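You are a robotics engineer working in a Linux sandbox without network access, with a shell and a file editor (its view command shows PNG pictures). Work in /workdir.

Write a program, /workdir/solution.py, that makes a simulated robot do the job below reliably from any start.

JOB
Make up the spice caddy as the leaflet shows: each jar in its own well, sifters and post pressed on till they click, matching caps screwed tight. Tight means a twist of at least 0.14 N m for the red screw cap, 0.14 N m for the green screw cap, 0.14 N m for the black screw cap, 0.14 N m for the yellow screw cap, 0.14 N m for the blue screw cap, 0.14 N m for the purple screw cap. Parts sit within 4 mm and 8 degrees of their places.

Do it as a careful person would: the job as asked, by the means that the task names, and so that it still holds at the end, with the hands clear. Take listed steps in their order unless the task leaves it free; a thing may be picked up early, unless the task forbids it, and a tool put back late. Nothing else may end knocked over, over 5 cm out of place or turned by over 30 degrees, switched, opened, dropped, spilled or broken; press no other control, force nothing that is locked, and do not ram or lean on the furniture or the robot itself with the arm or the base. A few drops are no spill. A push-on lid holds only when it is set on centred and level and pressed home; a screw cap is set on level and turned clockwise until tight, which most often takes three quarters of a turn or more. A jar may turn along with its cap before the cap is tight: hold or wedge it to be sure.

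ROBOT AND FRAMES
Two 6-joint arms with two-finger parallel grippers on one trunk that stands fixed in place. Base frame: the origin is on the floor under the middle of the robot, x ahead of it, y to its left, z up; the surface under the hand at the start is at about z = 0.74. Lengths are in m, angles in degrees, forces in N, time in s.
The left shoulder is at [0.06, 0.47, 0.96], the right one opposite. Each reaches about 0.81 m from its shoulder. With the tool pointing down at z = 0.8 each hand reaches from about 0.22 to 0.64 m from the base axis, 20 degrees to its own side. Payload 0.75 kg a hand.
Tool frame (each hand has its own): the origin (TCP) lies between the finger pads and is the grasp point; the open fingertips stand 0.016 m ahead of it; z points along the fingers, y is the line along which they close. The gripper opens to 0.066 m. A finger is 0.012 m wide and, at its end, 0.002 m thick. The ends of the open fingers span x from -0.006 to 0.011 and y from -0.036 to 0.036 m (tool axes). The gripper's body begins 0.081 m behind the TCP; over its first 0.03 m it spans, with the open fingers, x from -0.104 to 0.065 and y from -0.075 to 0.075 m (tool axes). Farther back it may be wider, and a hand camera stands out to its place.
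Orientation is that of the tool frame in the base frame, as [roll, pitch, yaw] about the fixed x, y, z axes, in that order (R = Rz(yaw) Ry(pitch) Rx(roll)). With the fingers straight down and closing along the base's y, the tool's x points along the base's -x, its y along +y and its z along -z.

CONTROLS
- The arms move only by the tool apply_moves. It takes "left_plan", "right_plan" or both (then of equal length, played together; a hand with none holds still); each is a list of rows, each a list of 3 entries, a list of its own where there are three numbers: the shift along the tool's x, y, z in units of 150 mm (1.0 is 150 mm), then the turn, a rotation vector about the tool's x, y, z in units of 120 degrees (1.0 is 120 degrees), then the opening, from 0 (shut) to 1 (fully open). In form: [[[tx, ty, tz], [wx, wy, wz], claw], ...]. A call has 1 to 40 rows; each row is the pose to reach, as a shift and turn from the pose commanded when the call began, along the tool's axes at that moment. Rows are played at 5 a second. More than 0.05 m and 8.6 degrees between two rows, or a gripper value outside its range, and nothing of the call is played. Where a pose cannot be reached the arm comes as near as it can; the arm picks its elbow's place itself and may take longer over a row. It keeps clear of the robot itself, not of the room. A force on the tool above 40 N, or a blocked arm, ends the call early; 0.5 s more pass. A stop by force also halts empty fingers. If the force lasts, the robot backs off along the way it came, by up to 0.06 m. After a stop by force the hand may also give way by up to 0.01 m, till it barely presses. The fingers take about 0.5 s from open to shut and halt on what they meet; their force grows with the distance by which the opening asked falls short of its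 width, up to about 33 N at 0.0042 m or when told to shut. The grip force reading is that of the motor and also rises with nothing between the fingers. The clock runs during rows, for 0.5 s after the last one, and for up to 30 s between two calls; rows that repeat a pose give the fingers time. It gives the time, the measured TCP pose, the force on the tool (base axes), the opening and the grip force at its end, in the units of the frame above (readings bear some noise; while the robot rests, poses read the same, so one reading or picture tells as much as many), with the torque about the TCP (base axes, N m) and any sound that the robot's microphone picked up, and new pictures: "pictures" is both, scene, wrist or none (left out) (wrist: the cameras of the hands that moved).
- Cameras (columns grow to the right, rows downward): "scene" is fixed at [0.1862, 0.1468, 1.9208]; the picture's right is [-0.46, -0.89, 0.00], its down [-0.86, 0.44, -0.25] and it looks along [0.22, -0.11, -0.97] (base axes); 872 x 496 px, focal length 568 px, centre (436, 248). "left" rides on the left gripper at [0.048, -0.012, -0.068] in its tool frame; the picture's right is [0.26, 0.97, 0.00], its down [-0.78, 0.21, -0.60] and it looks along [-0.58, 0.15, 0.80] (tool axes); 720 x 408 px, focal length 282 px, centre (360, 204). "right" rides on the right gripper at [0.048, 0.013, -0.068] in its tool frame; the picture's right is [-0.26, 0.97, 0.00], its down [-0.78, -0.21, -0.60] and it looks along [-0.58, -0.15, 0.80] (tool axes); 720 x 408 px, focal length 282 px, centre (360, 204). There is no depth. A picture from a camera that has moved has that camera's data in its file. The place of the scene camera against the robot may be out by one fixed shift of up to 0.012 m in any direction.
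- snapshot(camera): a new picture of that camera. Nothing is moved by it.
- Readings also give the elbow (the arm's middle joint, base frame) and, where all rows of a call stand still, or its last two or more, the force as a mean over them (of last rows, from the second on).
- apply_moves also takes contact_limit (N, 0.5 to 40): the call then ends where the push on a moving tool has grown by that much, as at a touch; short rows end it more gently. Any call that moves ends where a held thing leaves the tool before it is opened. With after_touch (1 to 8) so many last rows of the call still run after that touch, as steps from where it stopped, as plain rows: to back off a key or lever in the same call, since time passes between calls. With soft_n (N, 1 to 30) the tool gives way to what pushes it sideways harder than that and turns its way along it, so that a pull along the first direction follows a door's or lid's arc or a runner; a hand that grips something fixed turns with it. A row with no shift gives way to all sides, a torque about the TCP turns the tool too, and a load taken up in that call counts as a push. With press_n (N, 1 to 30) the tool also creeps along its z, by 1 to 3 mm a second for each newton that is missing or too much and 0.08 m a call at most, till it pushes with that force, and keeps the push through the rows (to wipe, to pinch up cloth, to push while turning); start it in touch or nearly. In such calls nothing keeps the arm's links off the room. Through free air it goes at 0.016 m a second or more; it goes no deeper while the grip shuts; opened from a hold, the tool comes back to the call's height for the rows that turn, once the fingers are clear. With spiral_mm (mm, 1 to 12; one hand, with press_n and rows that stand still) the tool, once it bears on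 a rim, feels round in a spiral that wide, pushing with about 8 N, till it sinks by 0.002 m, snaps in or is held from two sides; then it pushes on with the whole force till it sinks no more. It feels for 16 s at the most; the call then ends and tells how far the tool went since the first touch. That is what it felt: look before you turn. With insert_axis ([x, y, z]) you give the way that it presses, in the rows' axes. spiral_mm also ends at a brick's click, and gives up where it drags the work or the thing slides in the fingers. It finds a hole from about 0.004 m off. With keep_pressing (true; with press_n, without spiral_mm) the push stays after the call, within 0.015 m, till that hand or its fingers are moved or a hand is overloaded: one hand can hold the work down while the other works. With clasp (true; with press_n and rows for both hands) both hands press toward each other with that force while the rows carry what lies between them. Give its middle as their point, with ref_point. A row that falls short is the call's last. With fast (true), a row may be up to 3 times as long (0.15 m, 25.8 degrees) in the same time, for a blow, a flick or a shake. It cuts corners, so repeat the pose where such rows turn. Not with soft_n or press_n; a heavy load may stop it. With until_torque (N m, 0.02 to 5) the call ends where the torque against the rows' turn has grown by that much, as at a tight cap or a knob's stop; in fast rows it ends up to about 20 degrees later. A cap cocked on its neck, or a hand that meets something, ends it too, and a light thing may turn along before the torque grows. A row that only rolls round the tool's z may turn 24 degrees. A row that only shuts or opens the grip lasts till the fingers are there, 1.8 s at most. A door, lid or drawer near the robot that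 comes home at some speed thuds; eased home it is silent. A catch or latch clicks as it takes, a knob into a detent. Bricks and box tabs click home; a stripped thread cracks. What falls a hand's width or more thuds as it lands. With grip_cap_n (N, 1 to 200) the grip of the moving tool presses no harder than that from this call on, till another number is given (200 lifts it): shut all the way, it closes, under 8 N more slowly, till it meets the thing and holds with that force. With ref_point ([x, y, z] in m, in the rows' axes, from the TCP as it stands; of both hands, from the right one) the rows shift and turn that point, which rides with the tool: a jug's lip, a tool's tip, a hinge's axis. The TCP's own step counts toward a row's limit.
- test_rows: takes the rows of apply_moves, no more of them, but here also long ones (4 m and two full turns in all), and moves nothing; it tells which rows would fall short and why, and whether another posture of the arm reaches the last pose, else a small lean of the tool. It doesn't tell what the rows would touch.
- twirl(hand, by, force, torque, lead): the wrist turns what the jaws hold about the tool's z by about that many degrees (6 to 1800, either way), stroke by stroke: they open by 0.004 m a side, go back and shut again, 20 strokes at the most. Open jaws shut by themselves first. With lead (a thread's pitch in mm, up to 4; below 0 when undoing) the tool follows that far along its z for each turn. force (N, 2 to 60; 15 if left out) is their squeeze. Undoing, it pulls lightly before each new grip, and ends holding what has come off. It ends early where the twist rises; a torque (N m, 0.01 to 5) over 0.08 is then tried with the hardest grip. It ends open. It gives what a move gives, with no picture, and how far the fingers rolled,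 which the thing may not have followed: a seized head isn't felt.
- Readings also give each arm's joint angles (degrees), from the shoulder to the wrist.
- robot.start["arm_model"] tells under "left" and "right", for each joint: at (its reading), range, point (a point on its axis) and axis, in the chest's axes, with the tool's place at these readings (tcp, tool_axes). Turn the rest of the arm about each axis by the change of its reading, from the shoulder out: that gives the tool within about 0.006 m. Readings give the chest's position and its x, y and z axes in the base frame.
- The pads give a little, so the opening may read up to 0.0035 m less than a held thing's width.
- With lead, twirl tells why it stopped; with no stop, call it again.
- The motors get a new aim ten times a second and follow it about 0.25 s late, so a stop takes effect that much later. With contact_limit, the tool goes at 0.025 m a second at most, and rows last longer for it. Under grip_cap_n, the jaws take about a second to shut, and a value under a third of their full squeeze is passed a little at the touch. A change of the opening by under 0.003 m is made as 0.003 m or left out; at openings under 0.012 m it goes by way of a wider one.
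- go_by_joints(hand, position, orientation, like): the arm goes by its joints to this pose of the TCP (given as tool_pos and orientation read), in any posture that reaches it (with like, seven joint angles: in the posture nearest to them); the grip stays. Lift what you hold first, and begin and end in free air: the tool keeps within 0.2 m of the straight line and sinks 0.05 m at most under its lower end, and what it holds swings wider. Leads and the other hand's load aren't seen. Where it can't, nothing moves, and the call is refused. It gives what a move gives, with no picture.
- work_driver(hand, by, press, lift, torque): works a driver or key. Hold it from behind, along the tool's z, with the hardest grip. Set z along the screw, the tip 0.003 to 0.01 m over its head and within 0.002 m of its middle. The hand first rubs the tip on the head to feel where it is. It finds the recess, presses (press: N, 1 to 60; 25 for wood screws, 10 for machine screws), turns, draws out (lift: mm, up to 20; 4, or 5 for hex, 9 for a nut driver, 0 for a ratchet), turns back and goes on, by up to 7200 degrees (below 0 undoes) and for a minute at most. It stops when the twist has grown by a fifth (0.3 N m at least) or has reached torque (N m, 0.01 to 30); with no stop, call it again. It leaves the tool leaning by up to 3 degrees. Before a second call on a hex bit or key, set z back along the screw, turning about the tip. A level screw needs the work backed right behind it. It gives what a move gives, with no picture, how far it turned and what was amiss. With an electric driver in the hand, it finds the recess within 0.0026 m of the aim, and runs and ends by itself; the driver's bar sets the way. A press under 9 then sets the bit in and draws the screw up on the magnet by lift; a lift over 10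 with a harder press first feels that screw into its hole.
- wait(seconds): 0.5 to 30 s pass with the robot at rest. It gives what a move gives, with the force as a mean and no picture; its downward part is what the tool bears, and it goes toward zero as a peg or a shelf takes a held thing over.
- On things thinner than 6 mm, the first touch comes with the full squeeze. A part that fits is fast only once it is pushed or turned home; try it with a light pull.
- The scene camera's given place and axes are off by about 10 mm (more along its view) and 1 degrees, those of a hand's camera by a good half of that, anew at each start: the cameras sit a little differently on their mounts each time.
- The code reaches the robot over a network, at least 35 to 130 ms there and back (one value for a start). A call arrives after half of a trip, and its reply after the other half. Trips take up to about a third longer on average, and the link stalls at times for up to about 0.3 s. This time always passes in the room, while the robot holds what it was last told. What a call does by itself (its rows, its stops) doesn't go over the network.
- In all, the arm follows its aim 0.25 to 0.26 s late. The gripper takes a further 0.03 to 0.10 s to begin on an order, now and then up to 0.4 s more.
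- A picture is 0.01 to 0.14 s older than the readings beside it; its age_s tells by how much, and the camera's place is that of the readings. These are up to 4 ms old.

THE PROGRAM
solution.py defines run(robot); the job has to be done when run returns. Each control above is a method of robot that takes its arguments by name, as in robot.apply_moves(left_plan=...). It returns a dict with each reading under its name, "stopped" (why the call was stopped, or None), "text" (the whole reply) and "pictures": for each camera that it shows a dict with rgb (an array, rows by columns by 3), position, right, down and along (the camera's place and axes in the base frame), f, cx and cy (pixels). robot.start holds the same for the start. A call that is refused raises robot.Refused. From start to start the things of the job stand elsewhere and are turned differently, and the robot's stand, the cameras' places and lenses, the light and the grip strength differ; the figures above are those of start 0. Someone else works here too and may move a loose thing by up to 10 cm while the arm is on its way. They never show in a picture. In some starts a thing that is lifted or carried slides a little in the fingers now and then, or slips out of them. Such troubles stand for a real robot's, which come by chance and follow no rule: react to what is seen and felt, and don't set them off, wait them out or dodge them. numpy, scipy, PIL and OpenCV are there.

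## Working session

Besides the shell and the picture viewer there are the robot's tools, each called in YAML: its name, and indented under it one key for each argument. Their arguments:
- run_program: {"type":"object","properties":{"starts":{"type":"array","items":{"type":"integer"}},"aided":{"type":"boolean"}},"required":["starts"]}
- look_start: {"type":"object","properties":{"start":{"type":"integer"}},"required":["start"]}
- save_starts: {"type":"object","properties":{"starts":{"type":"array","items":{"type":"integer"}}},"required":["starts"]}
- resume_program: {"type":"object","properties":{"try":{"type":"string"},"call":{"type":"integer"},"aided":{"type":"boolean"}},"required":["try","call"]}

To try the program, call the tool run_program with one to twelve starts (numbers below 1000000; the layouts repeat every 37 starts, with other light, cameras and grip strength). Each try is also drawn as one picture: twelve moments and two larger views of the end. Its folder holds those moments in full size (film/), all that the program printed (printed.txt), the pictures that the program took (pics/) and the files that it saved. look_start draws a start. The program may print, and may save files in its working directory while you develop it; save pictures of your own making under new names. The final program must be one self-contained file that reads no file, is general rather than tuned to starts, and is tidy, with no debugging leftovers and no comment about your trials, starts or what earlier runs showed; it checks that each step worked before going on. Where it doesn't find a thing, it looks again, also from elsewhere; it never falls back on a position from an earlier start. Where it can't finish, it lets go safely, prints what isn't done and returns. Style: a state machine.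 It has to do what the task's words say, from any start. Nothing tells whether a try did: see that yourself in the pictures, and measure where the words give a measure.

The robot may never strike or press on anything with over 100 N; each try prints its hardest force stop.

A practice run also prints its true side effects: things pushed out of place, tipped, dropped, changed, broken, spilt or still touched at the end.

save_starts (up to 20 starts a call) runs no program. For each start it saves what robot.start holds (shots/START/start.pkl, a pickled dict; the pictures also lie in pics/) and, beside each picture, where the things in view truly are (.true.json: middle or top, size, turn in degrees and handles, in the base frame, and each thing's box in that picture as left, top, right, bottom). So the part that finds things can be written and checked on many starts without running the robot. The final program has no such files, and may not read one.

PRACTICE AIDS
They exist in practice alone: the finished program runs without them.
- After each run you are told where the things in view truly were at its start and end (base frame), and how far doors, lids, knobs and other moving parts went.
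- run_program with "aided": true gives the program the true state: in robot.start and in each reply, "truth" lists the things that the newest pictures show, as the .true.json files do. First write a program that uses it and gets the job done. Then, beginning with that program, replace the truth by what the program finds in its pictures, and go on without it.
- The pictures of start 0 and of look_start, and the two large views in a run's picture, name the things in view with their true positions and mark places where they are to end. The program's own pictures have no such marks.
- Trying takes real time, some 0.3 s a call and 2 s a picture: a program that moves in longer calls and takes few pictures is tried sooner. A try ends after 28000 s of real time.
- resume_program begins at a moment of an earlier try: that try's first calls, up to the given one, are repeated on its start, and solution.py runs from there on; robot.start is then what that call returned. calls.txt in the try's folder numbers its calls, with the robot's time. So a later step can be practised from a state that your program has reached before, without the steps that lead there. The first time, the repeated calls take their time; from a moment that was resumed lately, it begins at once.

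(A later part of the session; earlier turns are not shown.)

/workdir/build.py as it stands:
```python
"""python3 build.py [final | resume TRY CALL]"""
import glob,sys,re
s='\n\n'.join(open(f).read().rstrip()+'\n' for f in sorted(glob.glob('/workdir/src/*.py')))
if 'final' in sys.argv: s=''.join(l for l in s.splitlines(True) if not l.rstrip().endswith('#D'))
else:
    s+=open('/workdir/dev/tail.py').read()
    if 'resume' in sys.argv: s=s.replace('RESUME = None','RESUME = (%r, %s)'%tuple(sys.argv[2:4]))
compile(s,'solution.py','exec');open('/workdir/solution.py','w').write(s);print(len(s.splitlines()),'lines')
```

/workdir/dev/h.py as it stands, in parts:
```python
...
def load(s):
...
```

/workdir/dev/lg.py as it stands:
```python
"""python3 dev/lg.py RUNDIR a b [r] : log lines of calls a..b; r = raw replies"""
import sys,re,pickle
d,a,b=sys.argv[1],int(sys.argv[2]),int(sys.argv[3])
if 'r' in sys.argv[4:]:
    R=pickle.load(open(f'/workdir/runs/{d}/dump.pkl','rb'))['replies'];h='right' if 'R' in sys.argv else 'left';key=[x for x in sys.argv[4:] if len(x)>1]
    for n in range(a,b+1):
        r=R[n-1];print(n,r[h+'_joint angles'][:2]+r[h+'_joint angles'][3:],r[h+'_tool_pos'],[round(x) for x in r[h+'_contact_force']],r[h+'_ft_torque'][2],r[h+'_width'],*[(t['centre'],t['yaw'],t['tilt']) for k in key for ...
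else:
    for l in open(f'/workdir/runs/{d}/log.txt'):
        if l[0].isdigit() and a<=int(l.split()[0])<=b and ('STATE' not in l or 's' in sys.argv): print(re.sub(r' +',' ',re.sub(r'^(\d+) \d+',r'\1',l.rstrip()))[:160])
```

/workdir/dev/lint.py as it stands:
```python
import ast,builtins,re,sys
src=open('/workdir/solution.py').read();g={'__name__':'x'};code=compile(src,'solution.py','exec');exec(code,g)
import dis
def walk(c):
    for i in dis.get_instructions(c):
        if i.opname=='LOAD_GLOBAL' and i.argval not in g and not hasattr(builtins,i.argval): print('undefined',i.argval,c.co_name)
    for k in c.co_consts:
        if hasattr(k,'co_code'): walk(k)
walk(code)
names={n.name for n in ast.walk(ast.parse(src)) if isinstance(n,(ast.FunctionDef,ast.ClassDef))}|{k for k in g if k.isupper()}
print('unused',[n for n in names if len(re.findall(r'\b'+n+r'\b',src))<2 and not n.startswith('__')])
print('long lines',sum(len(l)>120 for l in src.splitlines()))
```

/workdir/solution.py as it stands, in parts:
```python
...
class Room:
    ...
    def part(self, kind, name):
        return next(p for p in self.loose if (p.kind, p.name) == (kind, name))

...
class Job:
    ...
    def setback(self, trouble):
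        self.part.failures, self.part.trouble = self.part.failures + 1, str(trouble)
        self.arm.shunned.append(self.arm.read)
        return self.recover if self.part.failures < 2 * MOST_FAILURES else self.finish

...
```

View /workdir/v/stop422.png

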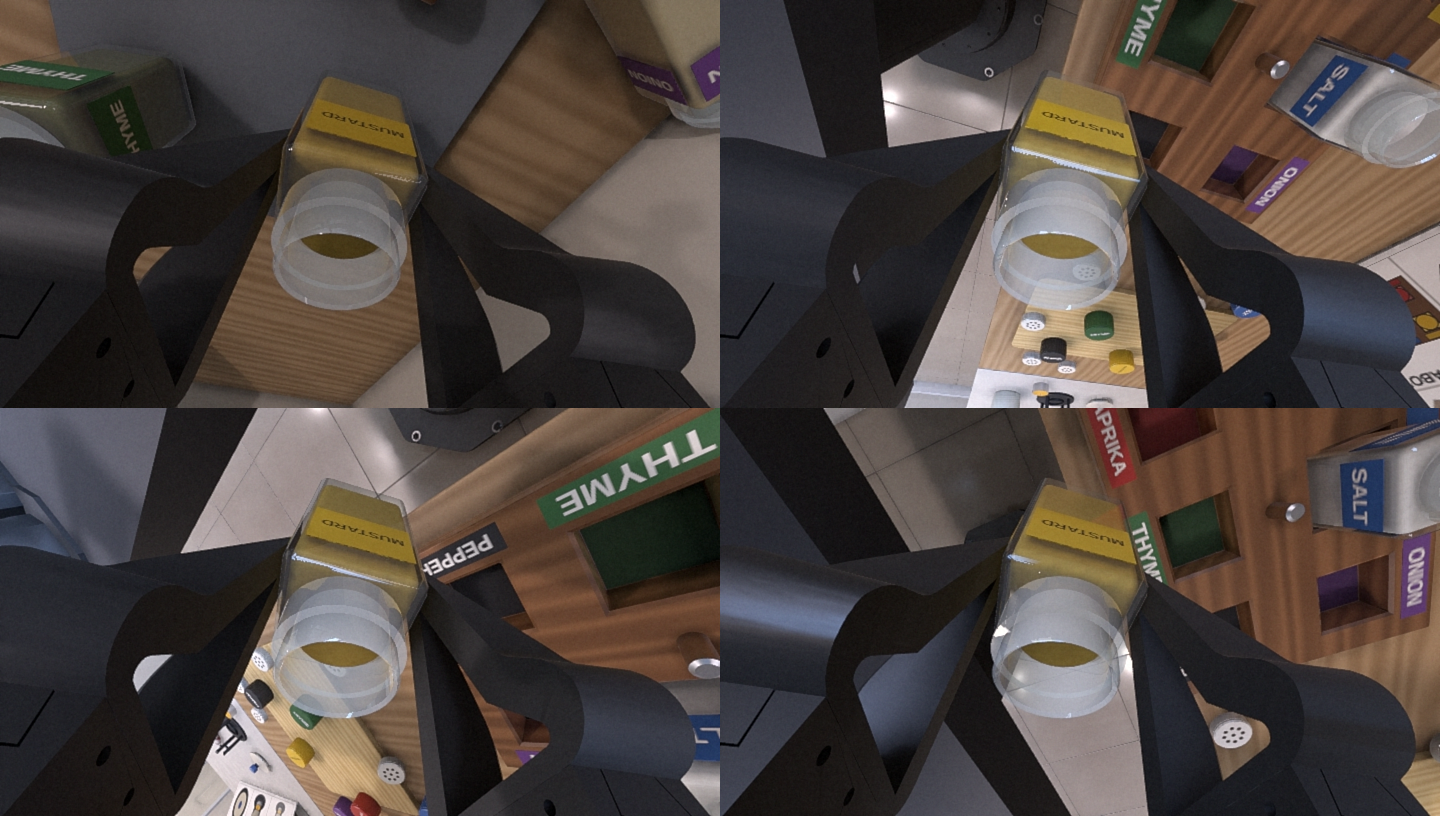

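```bash
cd /workdir && cat > dev/fs.py <<'E'
"""large forces by state"""
import glob,pickle,re,numpy as np,collections,sys
H=collections.defaultdict(list);big=[]
for d in sorted(glob.glob('runs/03[0127]_start*')):
    try: R=pickle.load(open(d+'/dump.pkl','rb'))['replies']
    except Exception as e: print(d,e);continue
    st=[(int(l.split()[0]),l.split()[3],l.split()[-1],' '.join(l.split()[4:-1])) for l in open(d+'/log.txt') if ' STATE ' in l]
    k=0
    for n,r in enumerate(R,1):
        while k+1<len(st) and st[k+1][0]<n: k+=1
        _,s,side,p=st[k]
        f=np.array(r[side+'_contact_force']);H[s].append(np.linalg.norm(f))
        if s in('take','insert','set_down','abandon','slide') and np.linalg.norm(f)>20: big.append((d[5:],n,s,p,f.round().astype(int).tolist()))
for s,v in H.items(): print(s,len(v),np.percentile(v,[50,90,99,99.9,100]).round(1))
print(len(big))
for b in big[:70]: print(*b)
E
python3 dev/fs.py; grep -n "self.force" solution.py; grep -n "def play" -A32 solution.py
```

```text
survey 3189 [ 3.4 11.4 14.  15.4 16.8]
approach 6922 [ 5.5 10.2 13.  14.5 37.9]
take 9745 [ 3.7  9.6 13.3 15.8 29.2]
deliver 2319 [ 4.2  8.5 12.6 14.5 15.9]
set_down 4676 [ 3.7  8.4 13.  15.5 16.6]
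slide 382 [ 6.3 11.  13.1 13.7 14. ]
insert 14631 [ 4.8 11.3 14.8 20.7 25.5]
release 2956 [ 3.3  7.1 13.7 15.4 16.2]
check 2089 [ 7.4 11.8 13.9 14.7 16. ]
recover 86 [ 3.7 10.8 17.6 27.9 29.1]
press_home 557 [18.3 22.6 27.9 31.8 32.2]
reach_cap 354 [ 5.  10.3 13.8 14.7 15. ]
screw 9370 [ 3.3  8.8 12.9 14.6 15.9]
check_cap 936 [ 6.9 10.3 13.3 14.3 14.6]
finish 12 [4.2 4.8 5.4 5.5 5.5]
search 1106 [ 5.5 11.7 14.3 15.7 15.8]
tamp 61 [ 8.9 20.9 25.6 26.8 26.9]
choose 27 [4.2 5.2 5.5 5.5 5.5]
21
030_start318 373 insert salt jar [-10, 5, 19]
030_start318 380 insert salt jar [-11, 7, 15]
030_start318 381 insert salt jar [-13, 9, 19]
030_start320 364 insert pepper jar [-10, 10, 19]
030_start320 375 insert pepper jar [-9, 11, 16]
030_start320 376 insert pepper jar [-10, 6, 21]
030_start320 391 insert pepper jar [-9, 4, 20]
031_start324 504 insert thyme jar [-10, 8, 16]
031_start324 505 insert thyme jar [-10, 8, 20]
031_start335 308 insert mustard jar [-4, 3, 22]
032_start403 436 insert pepper jar [-8, 8, 20]
032_start403 457 insert pepper jar [-10, 4, 18]
032_start406 539 insert pepper jar [-9, 10, 20]
032_start406 549 insert pepper jar [-9, 9, 18]
032_start406 559 insert pepper jar [-9, 7, 19]
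032_start409 445 insert thyme jar [-10, 8, 22]
032_start410 414 insert paprika jar [-7, 8, 23]
037_start414 1481 take post [-10, -8, 17]
037_start414 1482 take post [-10, -8, 17]
037_start414 1483 take post [-13, -9, 21]
037_start422 249 take onion jar [-6, -9, 27]
1069:        self.force, self.twist = np.array(reply[self.side + "_contact_force"]), reply[self.side + "_ft_torque"][2]
1200:            push = (push + (4 if self.force @ way < -7 else 1.5)) * stuck
1116:    def play(self, aims, **options):
1117-        """Sends joint aims as rows. Any stop but the one asked for is trouble."""
1118-        steps = inv(forward(self.side, self.aim)) @ forward(self.side, np.array(aims))
1119-        twists = np.unwrap([to_twist(step) for step in steps], axis=0)
1120-        rows = [[(t[3:] / 0.15).tolist(), (deg(t[:3]) / 120).tolist(), self.claw] for t in twists]
1121-        reply = self.robot.apply_moves(**{self.side + "_plan": rows}, **options)
1122-        self.note(reply)
1123-        first, self.aim = self.aim, self.read if reply["stopped"] else aims[-1]
1124-        if reply["stopped"] and "torque" not in reply["stopped"]:
1125-            path = in_steps(np.r_[[first], aims] - self.bias, rad(0.5))
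1126-            path = path[:norm(path - self.read, axis=1).argmin() + 1][-13:]
1127-            path += np.outer(np.linspace(0, 1, len(path)), self.read - path[-1])
1128-            self.way_back = None if "left the tool" in reply["stopped"] else path[::-1]
1129-            raise Trouble(reply["stopped"])
1130-        return reply
1131-
1132-    def sweep(self, aims, step=0.04):
1133-        """Goes through joint aims in rows of at most step (m)."""
1134-        aims = in_steps(np.r_[[self.aim], aims], rad(1))
1135-        poses = forward(self.side, aims)
1136-        change = np.diff(poses, axis=0)
1137-        rows = resampled(aims, np.maximum(norm(change[:, :3, 3], axis=1) / step,
1138-                                          norm(change[:, :3, :3], axis=(1, 2)) / rad(8.2) / np.sqrt(2)))[1:]
1139-        for part in np.array_split(rows, (len(rows) + 20) // 21):
1140-            self.play(part)
1141-
1142-    def learn(self, motion, gain):
1143-        """Updates how far the aims must lie beyond the readings, given which way each joint ran."""
1144-        miss = self.aim - self.read - self.bias
1145-        self.bias = self.bias + gain * (miss - np.where(motion != 0, motion * PLAY, np.clip(miss, -PLAY, PLAY)))
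1146-
1147-    def follow(self, path, step=0.04):
1148-        path = in_steps(np.r_[[self.read], path], rad(0.5))
```

```bash
cd /workdir && sed -i "s/if s in('take','insert','set_down','abandon','slide')/if s in sys.argv[1:]/" dev/fs.py && python3 dev/fs.py approach recover | tail -12; python3 dev/lg.py 037_start414 1468 1510 s;  python3 dev/lg.py 037_start414 1474 1490 r post;  python3 dev/lg.py 037_start414 895 915 s
```

```text
press_home 557 [18.3 22.6 27.9 31.8 32.2]
reach_cap 354 [ 5.  10.3 13.8 14.7 15. ]
screw 9370 [ 3.3  8.8 12.9 14.6 15.9]
check_cap 936 [ 6.9 10.3 13.3 14.3 14.6]
finish 12 [4.2 4.8 5.4 5.5 5.5]
search 1106 [ 5.5 11.7 14.3 15.7 15.8]
tamp 61 [ 8.9 20.9 25.6 26.8 26.9]
choose 27 [4.2 5.2 5.5 5.5 5.5]
3
031_start331 1279 approach post [-34, -8, 11]
031_start331 1280 approach post [-36, -8, 11]
037_start422 251 recover onion jar [-4, -10, 27]
1468 STATE check_cap paprika cap left
1472 update paprika cap p2.0/2.0 o0.87/89 w2 [0.3557 0.2057 0.8472] t0.7 err[-2 -2 0] tt0 #320 moved [-0.6 0.3 -0.1]
1472 screwed paprika cap aside 1.2 high -4.7 tilt 0.7
1472 STATE choose paprika cap left
1472 STATE plan post left
1472 plans post [(8.7, 'left', -60, False)]
1472 STATE approach post left
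1476 update post p0.0/0.0 o0.68/215 w2 [0.3418 0.5867 0.7546] t90.7 #321 moved [ 2. 2.3 -0.7]
1477 STATE take post left
1483 creep 34.5/2.1 17.2/2.7 8.2/0.8 5.1/1.7 5.1/1.7 5.0/1.7 [-13. -9. 21.]
1483 TROUBLE post the fingers did not get round the post
1483 STATE recover post left
1488 STATE choose post left
1488 STATE plan post left
1488 plans post [(9.0, 'left', 60, False)]
1488 STATE approach post left
1493 update post p0.0/0.0 o0.70/206 w2 [0.3401 0.5847 0.7543] t87.8 #322 moved [-2. -1.3 -4. ]
1494 STATE take post left
1499 creep 31.2/0.4 13.5/2.9 7.1/1.8 3.9/0.7 0.7/1.0 [-1. -1. 3.]
1500 grip 0.0163
1501 STATE deliver post left
1502 hold post p0.0/0.0 o0.70/22 w1 [0.3412 0.5856 0.7788] t91.3 #323 slid [-1. 2.9 -0.8 0.2 0.7 0. ] 0.0163
1505 hold post p0.0/0.0 o0.82/23 w1 [0.408 0.4602 0.8444] t3.4 #328 slid [ 0.2 0.9 0.1 -0.7 -0.1 -0.2] 0.0163
1505 STATE set_down post left
1474 [18.0, 12.8, 159.0, -95.8, 39.1, 118.8] [0.2906, 0.5269, 0.7909] [0, -1, 1] 0.09 0.066
1475 [12.3, 11.7, 152.9, -93.6, 38.0, 108.5] [0.3282, 0.5375, 0.8028] [-2, 0, -4] 0.04 0.066
1476 [12.2, 11.7, 152.9, -93.6, 38.0, 108.5] [0.3286, 0.5371, 0.803] [-2, 0, -3] 0.04 0.066
1477 [12.2, 11.6, 152.8, -93.7, 38.0, 108.5] [0.3291, 0.537, 0.8033] [-1, -1, -3] 0.03 0.037
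1478 [8.7, 16.5, 152.0, -102.7, 37.8, 115.1] [0.335, 0.5486, 0.7873] [-2, -1, 2] -0.02 0.037
1479 [5.7, 20.5, 150.8, -109.2, 37.8, 119.5] [0.34, 0.5582, 0.7737] [-2, -1, 3] 0.01 0.037
1480 [4.0, 22.2, 149.9, -111.9, 37.8, 120.8] [0.3444, 0.564, 0.768] [-2, -1, 4] -0.01 0.037
1481 [3.6, 23.1, 149.6, -113.4, 37.9, 121.8] [0.3459, 0.5646, 0.7651] [-10, -8, 17] -0.05 0.0363
1482 [3.6, 23.1, 149.6, -113.4, 37.9, 121.8] [0.3459, 0.5646, 0.7651] [-10, -8, 17] -0.06 0.0363
1483 [3.8, 23.2, 149.6, -113.4, 38.1, 122.0] [0.3459, 0.5646, 0.765] [-13, -9, 21] -0.13 0.0363
1484 [4.0, 23.2, 149.8, -113.6, 38.4, 124.2] [0.345, 0.5641, 0.7655] [3, 2, 0] -0.03 0.0365
1485 [4.0, 23.2, 149.9, -113.4, 38.4, 125.2] [0.3446, 0.5639, 0.7654] [2, 3, 0] -0.06 0.0364
1486 [3.5, 22.7, 150.1, -112.8, 38.7, 125.1] [0.3428, 0.568, 0.7678] [-1, 6, 5] -0.01 0.0472
1487 [12.7, 10.7, 154.0, -94.1, 38.2, 113.4] [0.3244, 0.5366, 0.8052] [4, 0, -4] -0.02 0.0484
1488 [12.9, 10.7, 154.2, -93.7, 38.5, 113.6] [0.3226, 0.537, 0.8055] [1, -1, -4] 0.0 0.066
1489 [4.3, 0.7, 150.1, -80.8, 29.7, 0.3] [0.3467, 0.5464, 0.8382] [-1, -1, -3] 0.12 0.066
1490 [-5.1, 0.5, 146.2, -80.6, 19.5, -97.8] [0.374, 0.564, 0.8451] [-2, -2, -2] 0.02 0.066
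896 creep 17.2/0.6 7.6/0.7 4.6/1.3 4.0/3.2 1.4/2.0 1.3/0.8 1.2/0.7 0.8/0.8 [1. 1. 8.]
901 update salt cap p1.0/1.0 o0.89/51 w1 [ 0.3317 -0.0787 0.7532] t0.1 #215 moved [-0.1 0. 0.2]
901 STATE choose salt cap right
901 STATE plan salt cap right
901 plans salt cap [(0.5, 'left', 10, True)]
901 STATE approach salt cap left
903 short [-0.6 4.3 -7.3 0.9 3.7 -0.2] time: 1344.0
903 TROUBLE salt cap the arm fell short
903 STATE recover salt cap left
905 STATE choose salt cap left
905 STATE plan salt cap left
905 plans salt cap [(0.9, 'left', 20, True)]
905 STATE approach salt cap left
909 update salt cap p2.0/2.0 o0.94/111 w2 [ 0.3317 -0.0788 0.7528] t0.7 err[-2 -2 0] tt0 #216 moved [ 0.1 -0.1 -0.4]
909 STATE take salt cap left
915 creep 33.2/2.3 18.2/1.1 7.5/1.1 2.9/1.5 1.6/0.4 -0.8/0.1 [-2. 5. 2.]
```

```bash
cd /workdir && python3 dev/lg.py 031_start331 1272 1290 s;  python3 dev/lg.py 031_start331 1274 1284 r
```

```text
1273 STATE check_cap paprika cap left
1277 update paprika cap p2.0/2.0 o0.74/82 w2 [0.3738 0.2298 0.847 ] t2.4 #229 moved [-2.2 0.2 -0.3]
1277 screwed paprika cap aside 2.1 high -5.2 tilt 2.4
1277 STATE choose paprika cap left
1277 STATE plan post left
1277 plans post [(6.5, 'left', -60, False)]
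1277 STATE approach post left
1282 update post p0.0/0.0 o0.62/231 w2 [0.4378 0.577 0.7615] t94.8 #230 moved [ 0.6 1.7 -3.4]
1283 STATE take post left
1274 [35.5, 3.3, 112.0, -2.1, 50.9, 121.7] [0.3854, 0.2452, 0.9342] [4, -5, 0] 0.04 0.0659
1275 [35.5, 3.2, 112.0, -2.0, 50.9, 121.3] [0.385, 0.2451, 0.9342] [4, -4, 0] 0.04 0.0659
1276 [29.6, -11.8, 132.0, 29.8, 34.8, 81.4] [0.3351, 0.2488, 0.9472] [4, -4, 1] 0.0 0.0659
1277 [29.5, -11.9, 132.3, 30.4, 34.6, 81.0] [0.3344, 0.2488, 0.947] [3, -3, 0] 0.0 0.0659
1278 [9.0, 27.9, 86.0, 11.5, 74.0, -31.5] [0.4899, 0.363, 0.881] [-7, 1, 0] 0.1 0.0659
1279 [-12.0, 67.3, 35.8, -9.2, 116.3, -148.5] [0.5094, 0.5944, 0.8009] [-34, -8, 11] 0.05 0.0659
1280 [-12.0, 67.3, 35.5, -9.2, 116.6, -148.6] [0.5101, 0.5947, 0.8026] [-36, -8, 11] 0.04 0.0659
1281 [-9.6, 61.8, 52.7, -8.2, 108.9, -145.9] [0.4786, 0.5677, 0.7814] [12, 2, -4] -0.05 0.0659
1282 [-9.6, 61.6, 53.6, -8.2, 108.7, -145.8] [0.4756, 0.5671, 0.7802] [12, 2, -4] -0.05 0.0659
1283 [-9.6, 61.4, 54.0, -8.2, 108.4, -145.8] [0.4751, 0.567, 0.7802] [12, 2, -3] -0.03 0.0367
1284 [-9.6, 57.6, 64.5, -9.5, 100.1, -145.5] [0.4554, 0.5697, 0.7653] [10, 2, -4] -0.04 0.0367
```

```bash
cd /workdir && cp -r src src_bak_036 && grep -n "def creep" -A22 src/e_arm.py; grep -n "def setback" -A8 src/h_job.py; grep -n "^[A-Z_, ]* = " src/e_arm.py; grep -n "def check_hold" -A32 solution.py; grep -n "def note" -A14 solution.py
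```

```text
171:    def creep(self, goal, way, point=TCP, tolerance=0.0015, longest=0.02, depth=0.001):
172-        """Steps along way to the goal, keeping a point on the line; gives how far short it stalled."""
173-        def offsets():
174-            error = carry(goal - self.pose, point)
175-            return error @ way, norm(error - error @ way * way)
176-
177-        push, (ahead, aside) = 0.0, offsets()
178-        trace = []  #D
179-        for count in range(16):
180-            in_line = aside < tolerance * max(1, count / 8)
181-            if (ahead < depth and in_line) or push > 6:
182-                break
183-            step = min(max(ahead * 0.6, 0.003), ahead, longest) if in_line else min((ahead - 0.001) / 2, longest)
184-            step = max(step, 0.0016) if in_line else max(step, min(0, ahead + 0.002))
185-            meant = self.nudge(shift(*way * (step - ahead)) @ goal, point, way, push)
186-            before, (ahead, aside) = ahead, offsets()
187-            stuck = meant > 0.0007 and before - ahead < meant / 4
188-            push = (push + (4 if self.force @ way < -7 else 1.5)) * stuck
189-            trace.append("%.1f/%.1f" % (ahead * 1e3, aside * 1e3))  #D
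190-        D("  creep", *trace, self.force.round())  #D
191-        return ahead
192-
193-    def press(self, force, point=TCP):
306:    def setback(self, trouble):
307-        self.part.failures, self.part.trouble = self.part.failures + 1, str(trouble)
308-        self.arm.shunned.append(self.arm.read)
309-        return self.recover if self.part.failures < 2 * MOST_FAILURES else self.finish
310-
311-    def recover(self):
312-        """Gets the hand clear after a step that failed, with the part if it is still held."""
313-        arm, part = self.arm, self.arm.held
314-        arm.ease_off()
4:ERROR_SPREAD = np.array([.016, .008, .008, .05, .025, .035, .007, .007, .007, .004, .004, .006,
6:PLAY, SAG = rad([0.5, 1.45, 0.8, 0.15, 0, 0.5]) / 2, rad([0, -0.35, 0, 0, 0, 0])
7:STIFFNESS = np.array([2, 4.7, 3.5, 1.6, 1.6, 0.5]) / rad(1)
8:WIDEST = 0.066
9:TCP, FINGERTIP = np.zeros(3), np.array([0.003, 0, 0.016])
1996:    def check_hold(self, arm):
1997-        """Measures how the held part sits in the fingers; gives False if it hides its prints."""
1998-        view, part = arm.view(), arm.held
1999-        axis = unit(arm.in_hand[:3, 2] * (1, 0, 1))
2000-        axes, before = view.tool @ frame(turn(1, np.arctan2(axis[0], axis[2]))), view.tool @ arm.in_hand
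2001-        due = evidence_of(view, part.kind, part.name, before, 2)
2002-        if part.kind == "jar" and not due.prints_due and due.edges_due < 20:
2003-            return False
2004-        fit = max((best_fit([view], part, [before], reach, HELD, axes) for reach in (2, 6)), key=by_support)
2005-        if fit.prints_due and not fit.prints:
2006-            by_outline = best_fit([view], Part(part.kind), [before], 3, HELD, axes)
2007-            turned = best_fit([view], part, spun(by_outline.pose, 72 if part.kind == "cap" else 1), 3, HELD, axes)
2008-            fit = max(by_outline, turned, key=by_support) if turned.prints else by_outline
2009-        for ranges in SLIPS:
2010-            if fit.outline < 0.7 or not fit.witnesses:
2011-                slipped = best_fit([view], part, view.tool @ slips_of(arm, *ranges), 6, HELD, axes)
2012-                fit = slipped if slipped.witnesses and slipped.support > fit.support + 0.2 else fit
2013-        if not (fit.outline > 0.3 if part.kind == "post" else fit.witnesses and borne_out(fit)):
2014-            raise Trouble(f"the {part} is not to be seen in the hand")
2015-        arm.in_hand = inv(view.tool) @ fit.pose
2016-        return part.kind == "post" or fit.prints > 0
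2017-
2018-
2019-# ---------------------------------------------------------------- the job
2020-
2021-PRESS_FORCES = (9, 15, 20, 25, 30)
2022-THREAD_PITCH, STROKE, TIGHT_TWIST = 0.003, rad(160), 0.38
2023-SEATED_WITHIN = {"jar": (0.011, 0.007, 9), "sifter": (0.004, 0.006, 6), "cap": (0.004, 0.003, 6)}
2024-PECKS = np.r_[np.zeros((2, 2)), 0.0026 * turn(2, rad([0, 180, 60, 240, 120, 300]))[:, :2, 0]]
2025-SIDE_GLANCES = ((0.05, 0, -0.015), (0.035, 0, -0.01), (0.025, 0, 0), (-0.03, 0, -0.01))
2026-ASKEW = rad(9)
2027-PASSING_LINE = -0.07
2028-MOST_ROUNDS = 200
1065:    def note(self, reply):
1066-        roll, pitch, yaw = rad(reply[self.side + "_orientation"])
1067-        rotation = turn(2, yaw) @ turn(1, pitch) @ turn(0, roll)
1068-        self.read = inverse(self.side, frame(rotation, reply[self.side + "_tool_pos"]))
1069-        self.force, self.twist = np.array(reply[self.side + "_contact_force"]), reply[self.side + "_ft_torque"][2]
1070-        self.width = reply[self.side + "_width"]
1071-        self.sounds += str(reply.get("heard") or "")
1072-
1073-    def base(self, errors):
1074-        return shift(*self.shoulder) @ from_twist(errors[12:]) @ shift(*-self.shoulder)
1075-
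1076-    def camera_at(self, read, errors):
1077-        return self.base(errors) @ forward(self.side, read + errors[:6]) @ self.given_mount @ from_twist(errors[6:12])
1078-
1079-    def tool_at(self, read):
```

```bash
cd /workdir && python3 - <<'E'
from dev.ed import *
sub('e','''            trace.append("%.1f/%.1f" % (ahead * 1e3, aside * 1e3))  #D
''','''            trace.append("%.1f/%.1f" % (ahead * 1e3, aside * 1e3))  #D
            if before - ahead < meant / 2 and self.force @ way < -BLOCKED:
                break
''')
sub('e','''WIDEST = 0.066
''','''WIDEST = 0.066
# A push back (N) that is more than the joints' friction explains.
BLOCKED = 20
''')
sub('h','''    def setback(self, trouble):
        self.part.failures''','''    def setback(self, trouble):
        """Tells of a step that failed and counts it against the part."""
        print(f"Setback with the {self.part}: {str(trouble).split(' (')[0]}")
        self.part.failures''')
E
python3 build.py final && python3 dev/lint.py && diff src_final_036.py solution.py; cp solution.py src_final_038.py; grep -h "TROUBLE" runs/03[0127]_start*/log.txt | grep -E "stopped|left the" | cut -c1-260 | head -8
```

```text
2500 lines
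unused []
long lines 0
1024a1025,1026
> # A push back (N) that is more than the joints' friction explains.
> BLOCKED = 20
1200a1203,1204
>             if before - ahead < meant / 2 and self.force @ way < -BLOCKED:
>                 break
2322a2327,2328
>         """Tells of a step that failed and counts it against the part."""
>         print(f"Setback with the {self.part}: {str(trouble).split(' (')[0]}")
1459 2009 TROUBLE post stopped in row 1 (left hand): the held thing left the tool; the commanded pose is now the measured one
319 505 TROUBLE pepper jar stopped in row 4 (left hand): the held thing left the tool; the commanded pose is now the measured one 
673 983 TROUBLE mustard sifter stopped in row 7 (left hand): the held thing left the tool; the commanded pose is now the measured one 
1478 2144 TROUBLE post stopped in row 5 (left hand): the held thing left the tool; the commanded pose is now the measured one 
223 410 TROUBLE salt jar stopped in row 5 (left hand): the held thing left the tool; the commanded pose is now the measured one 
250 405 TROUBLE onion jar stopped in row 2 (left hand): the force on the tool passed its limit at 45 N (the readings are from after the stop); the commanded pose is now the measured one 
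```

```bash
cd /workdir && python3 - <<'E'
from dev.ed import *
sub('h',"str(trouble).split(' (')[0]","str(trouble).split(';')[0]")
E
python3 build.py final && python3 dev/lint.py && diff src_final_036.py solution.py; cp solution.py src_final_038.py
```

```text
2500 lines
unused []
long lines 0
1024a1025,1026
> # A push back (N) that is more than the joints' friction explains.
> BLOCKED = 20
1200a1203,1204
>             if before - ahead < meant / 2 and self.force @ way < -BLOCKED:
>                 break
2322a2327,2328
>         """Tells of a step that failed and counts it against the part."""
>         print(f"Setback with the {self.part}: {str(trouble).split(';')[0]}")
```

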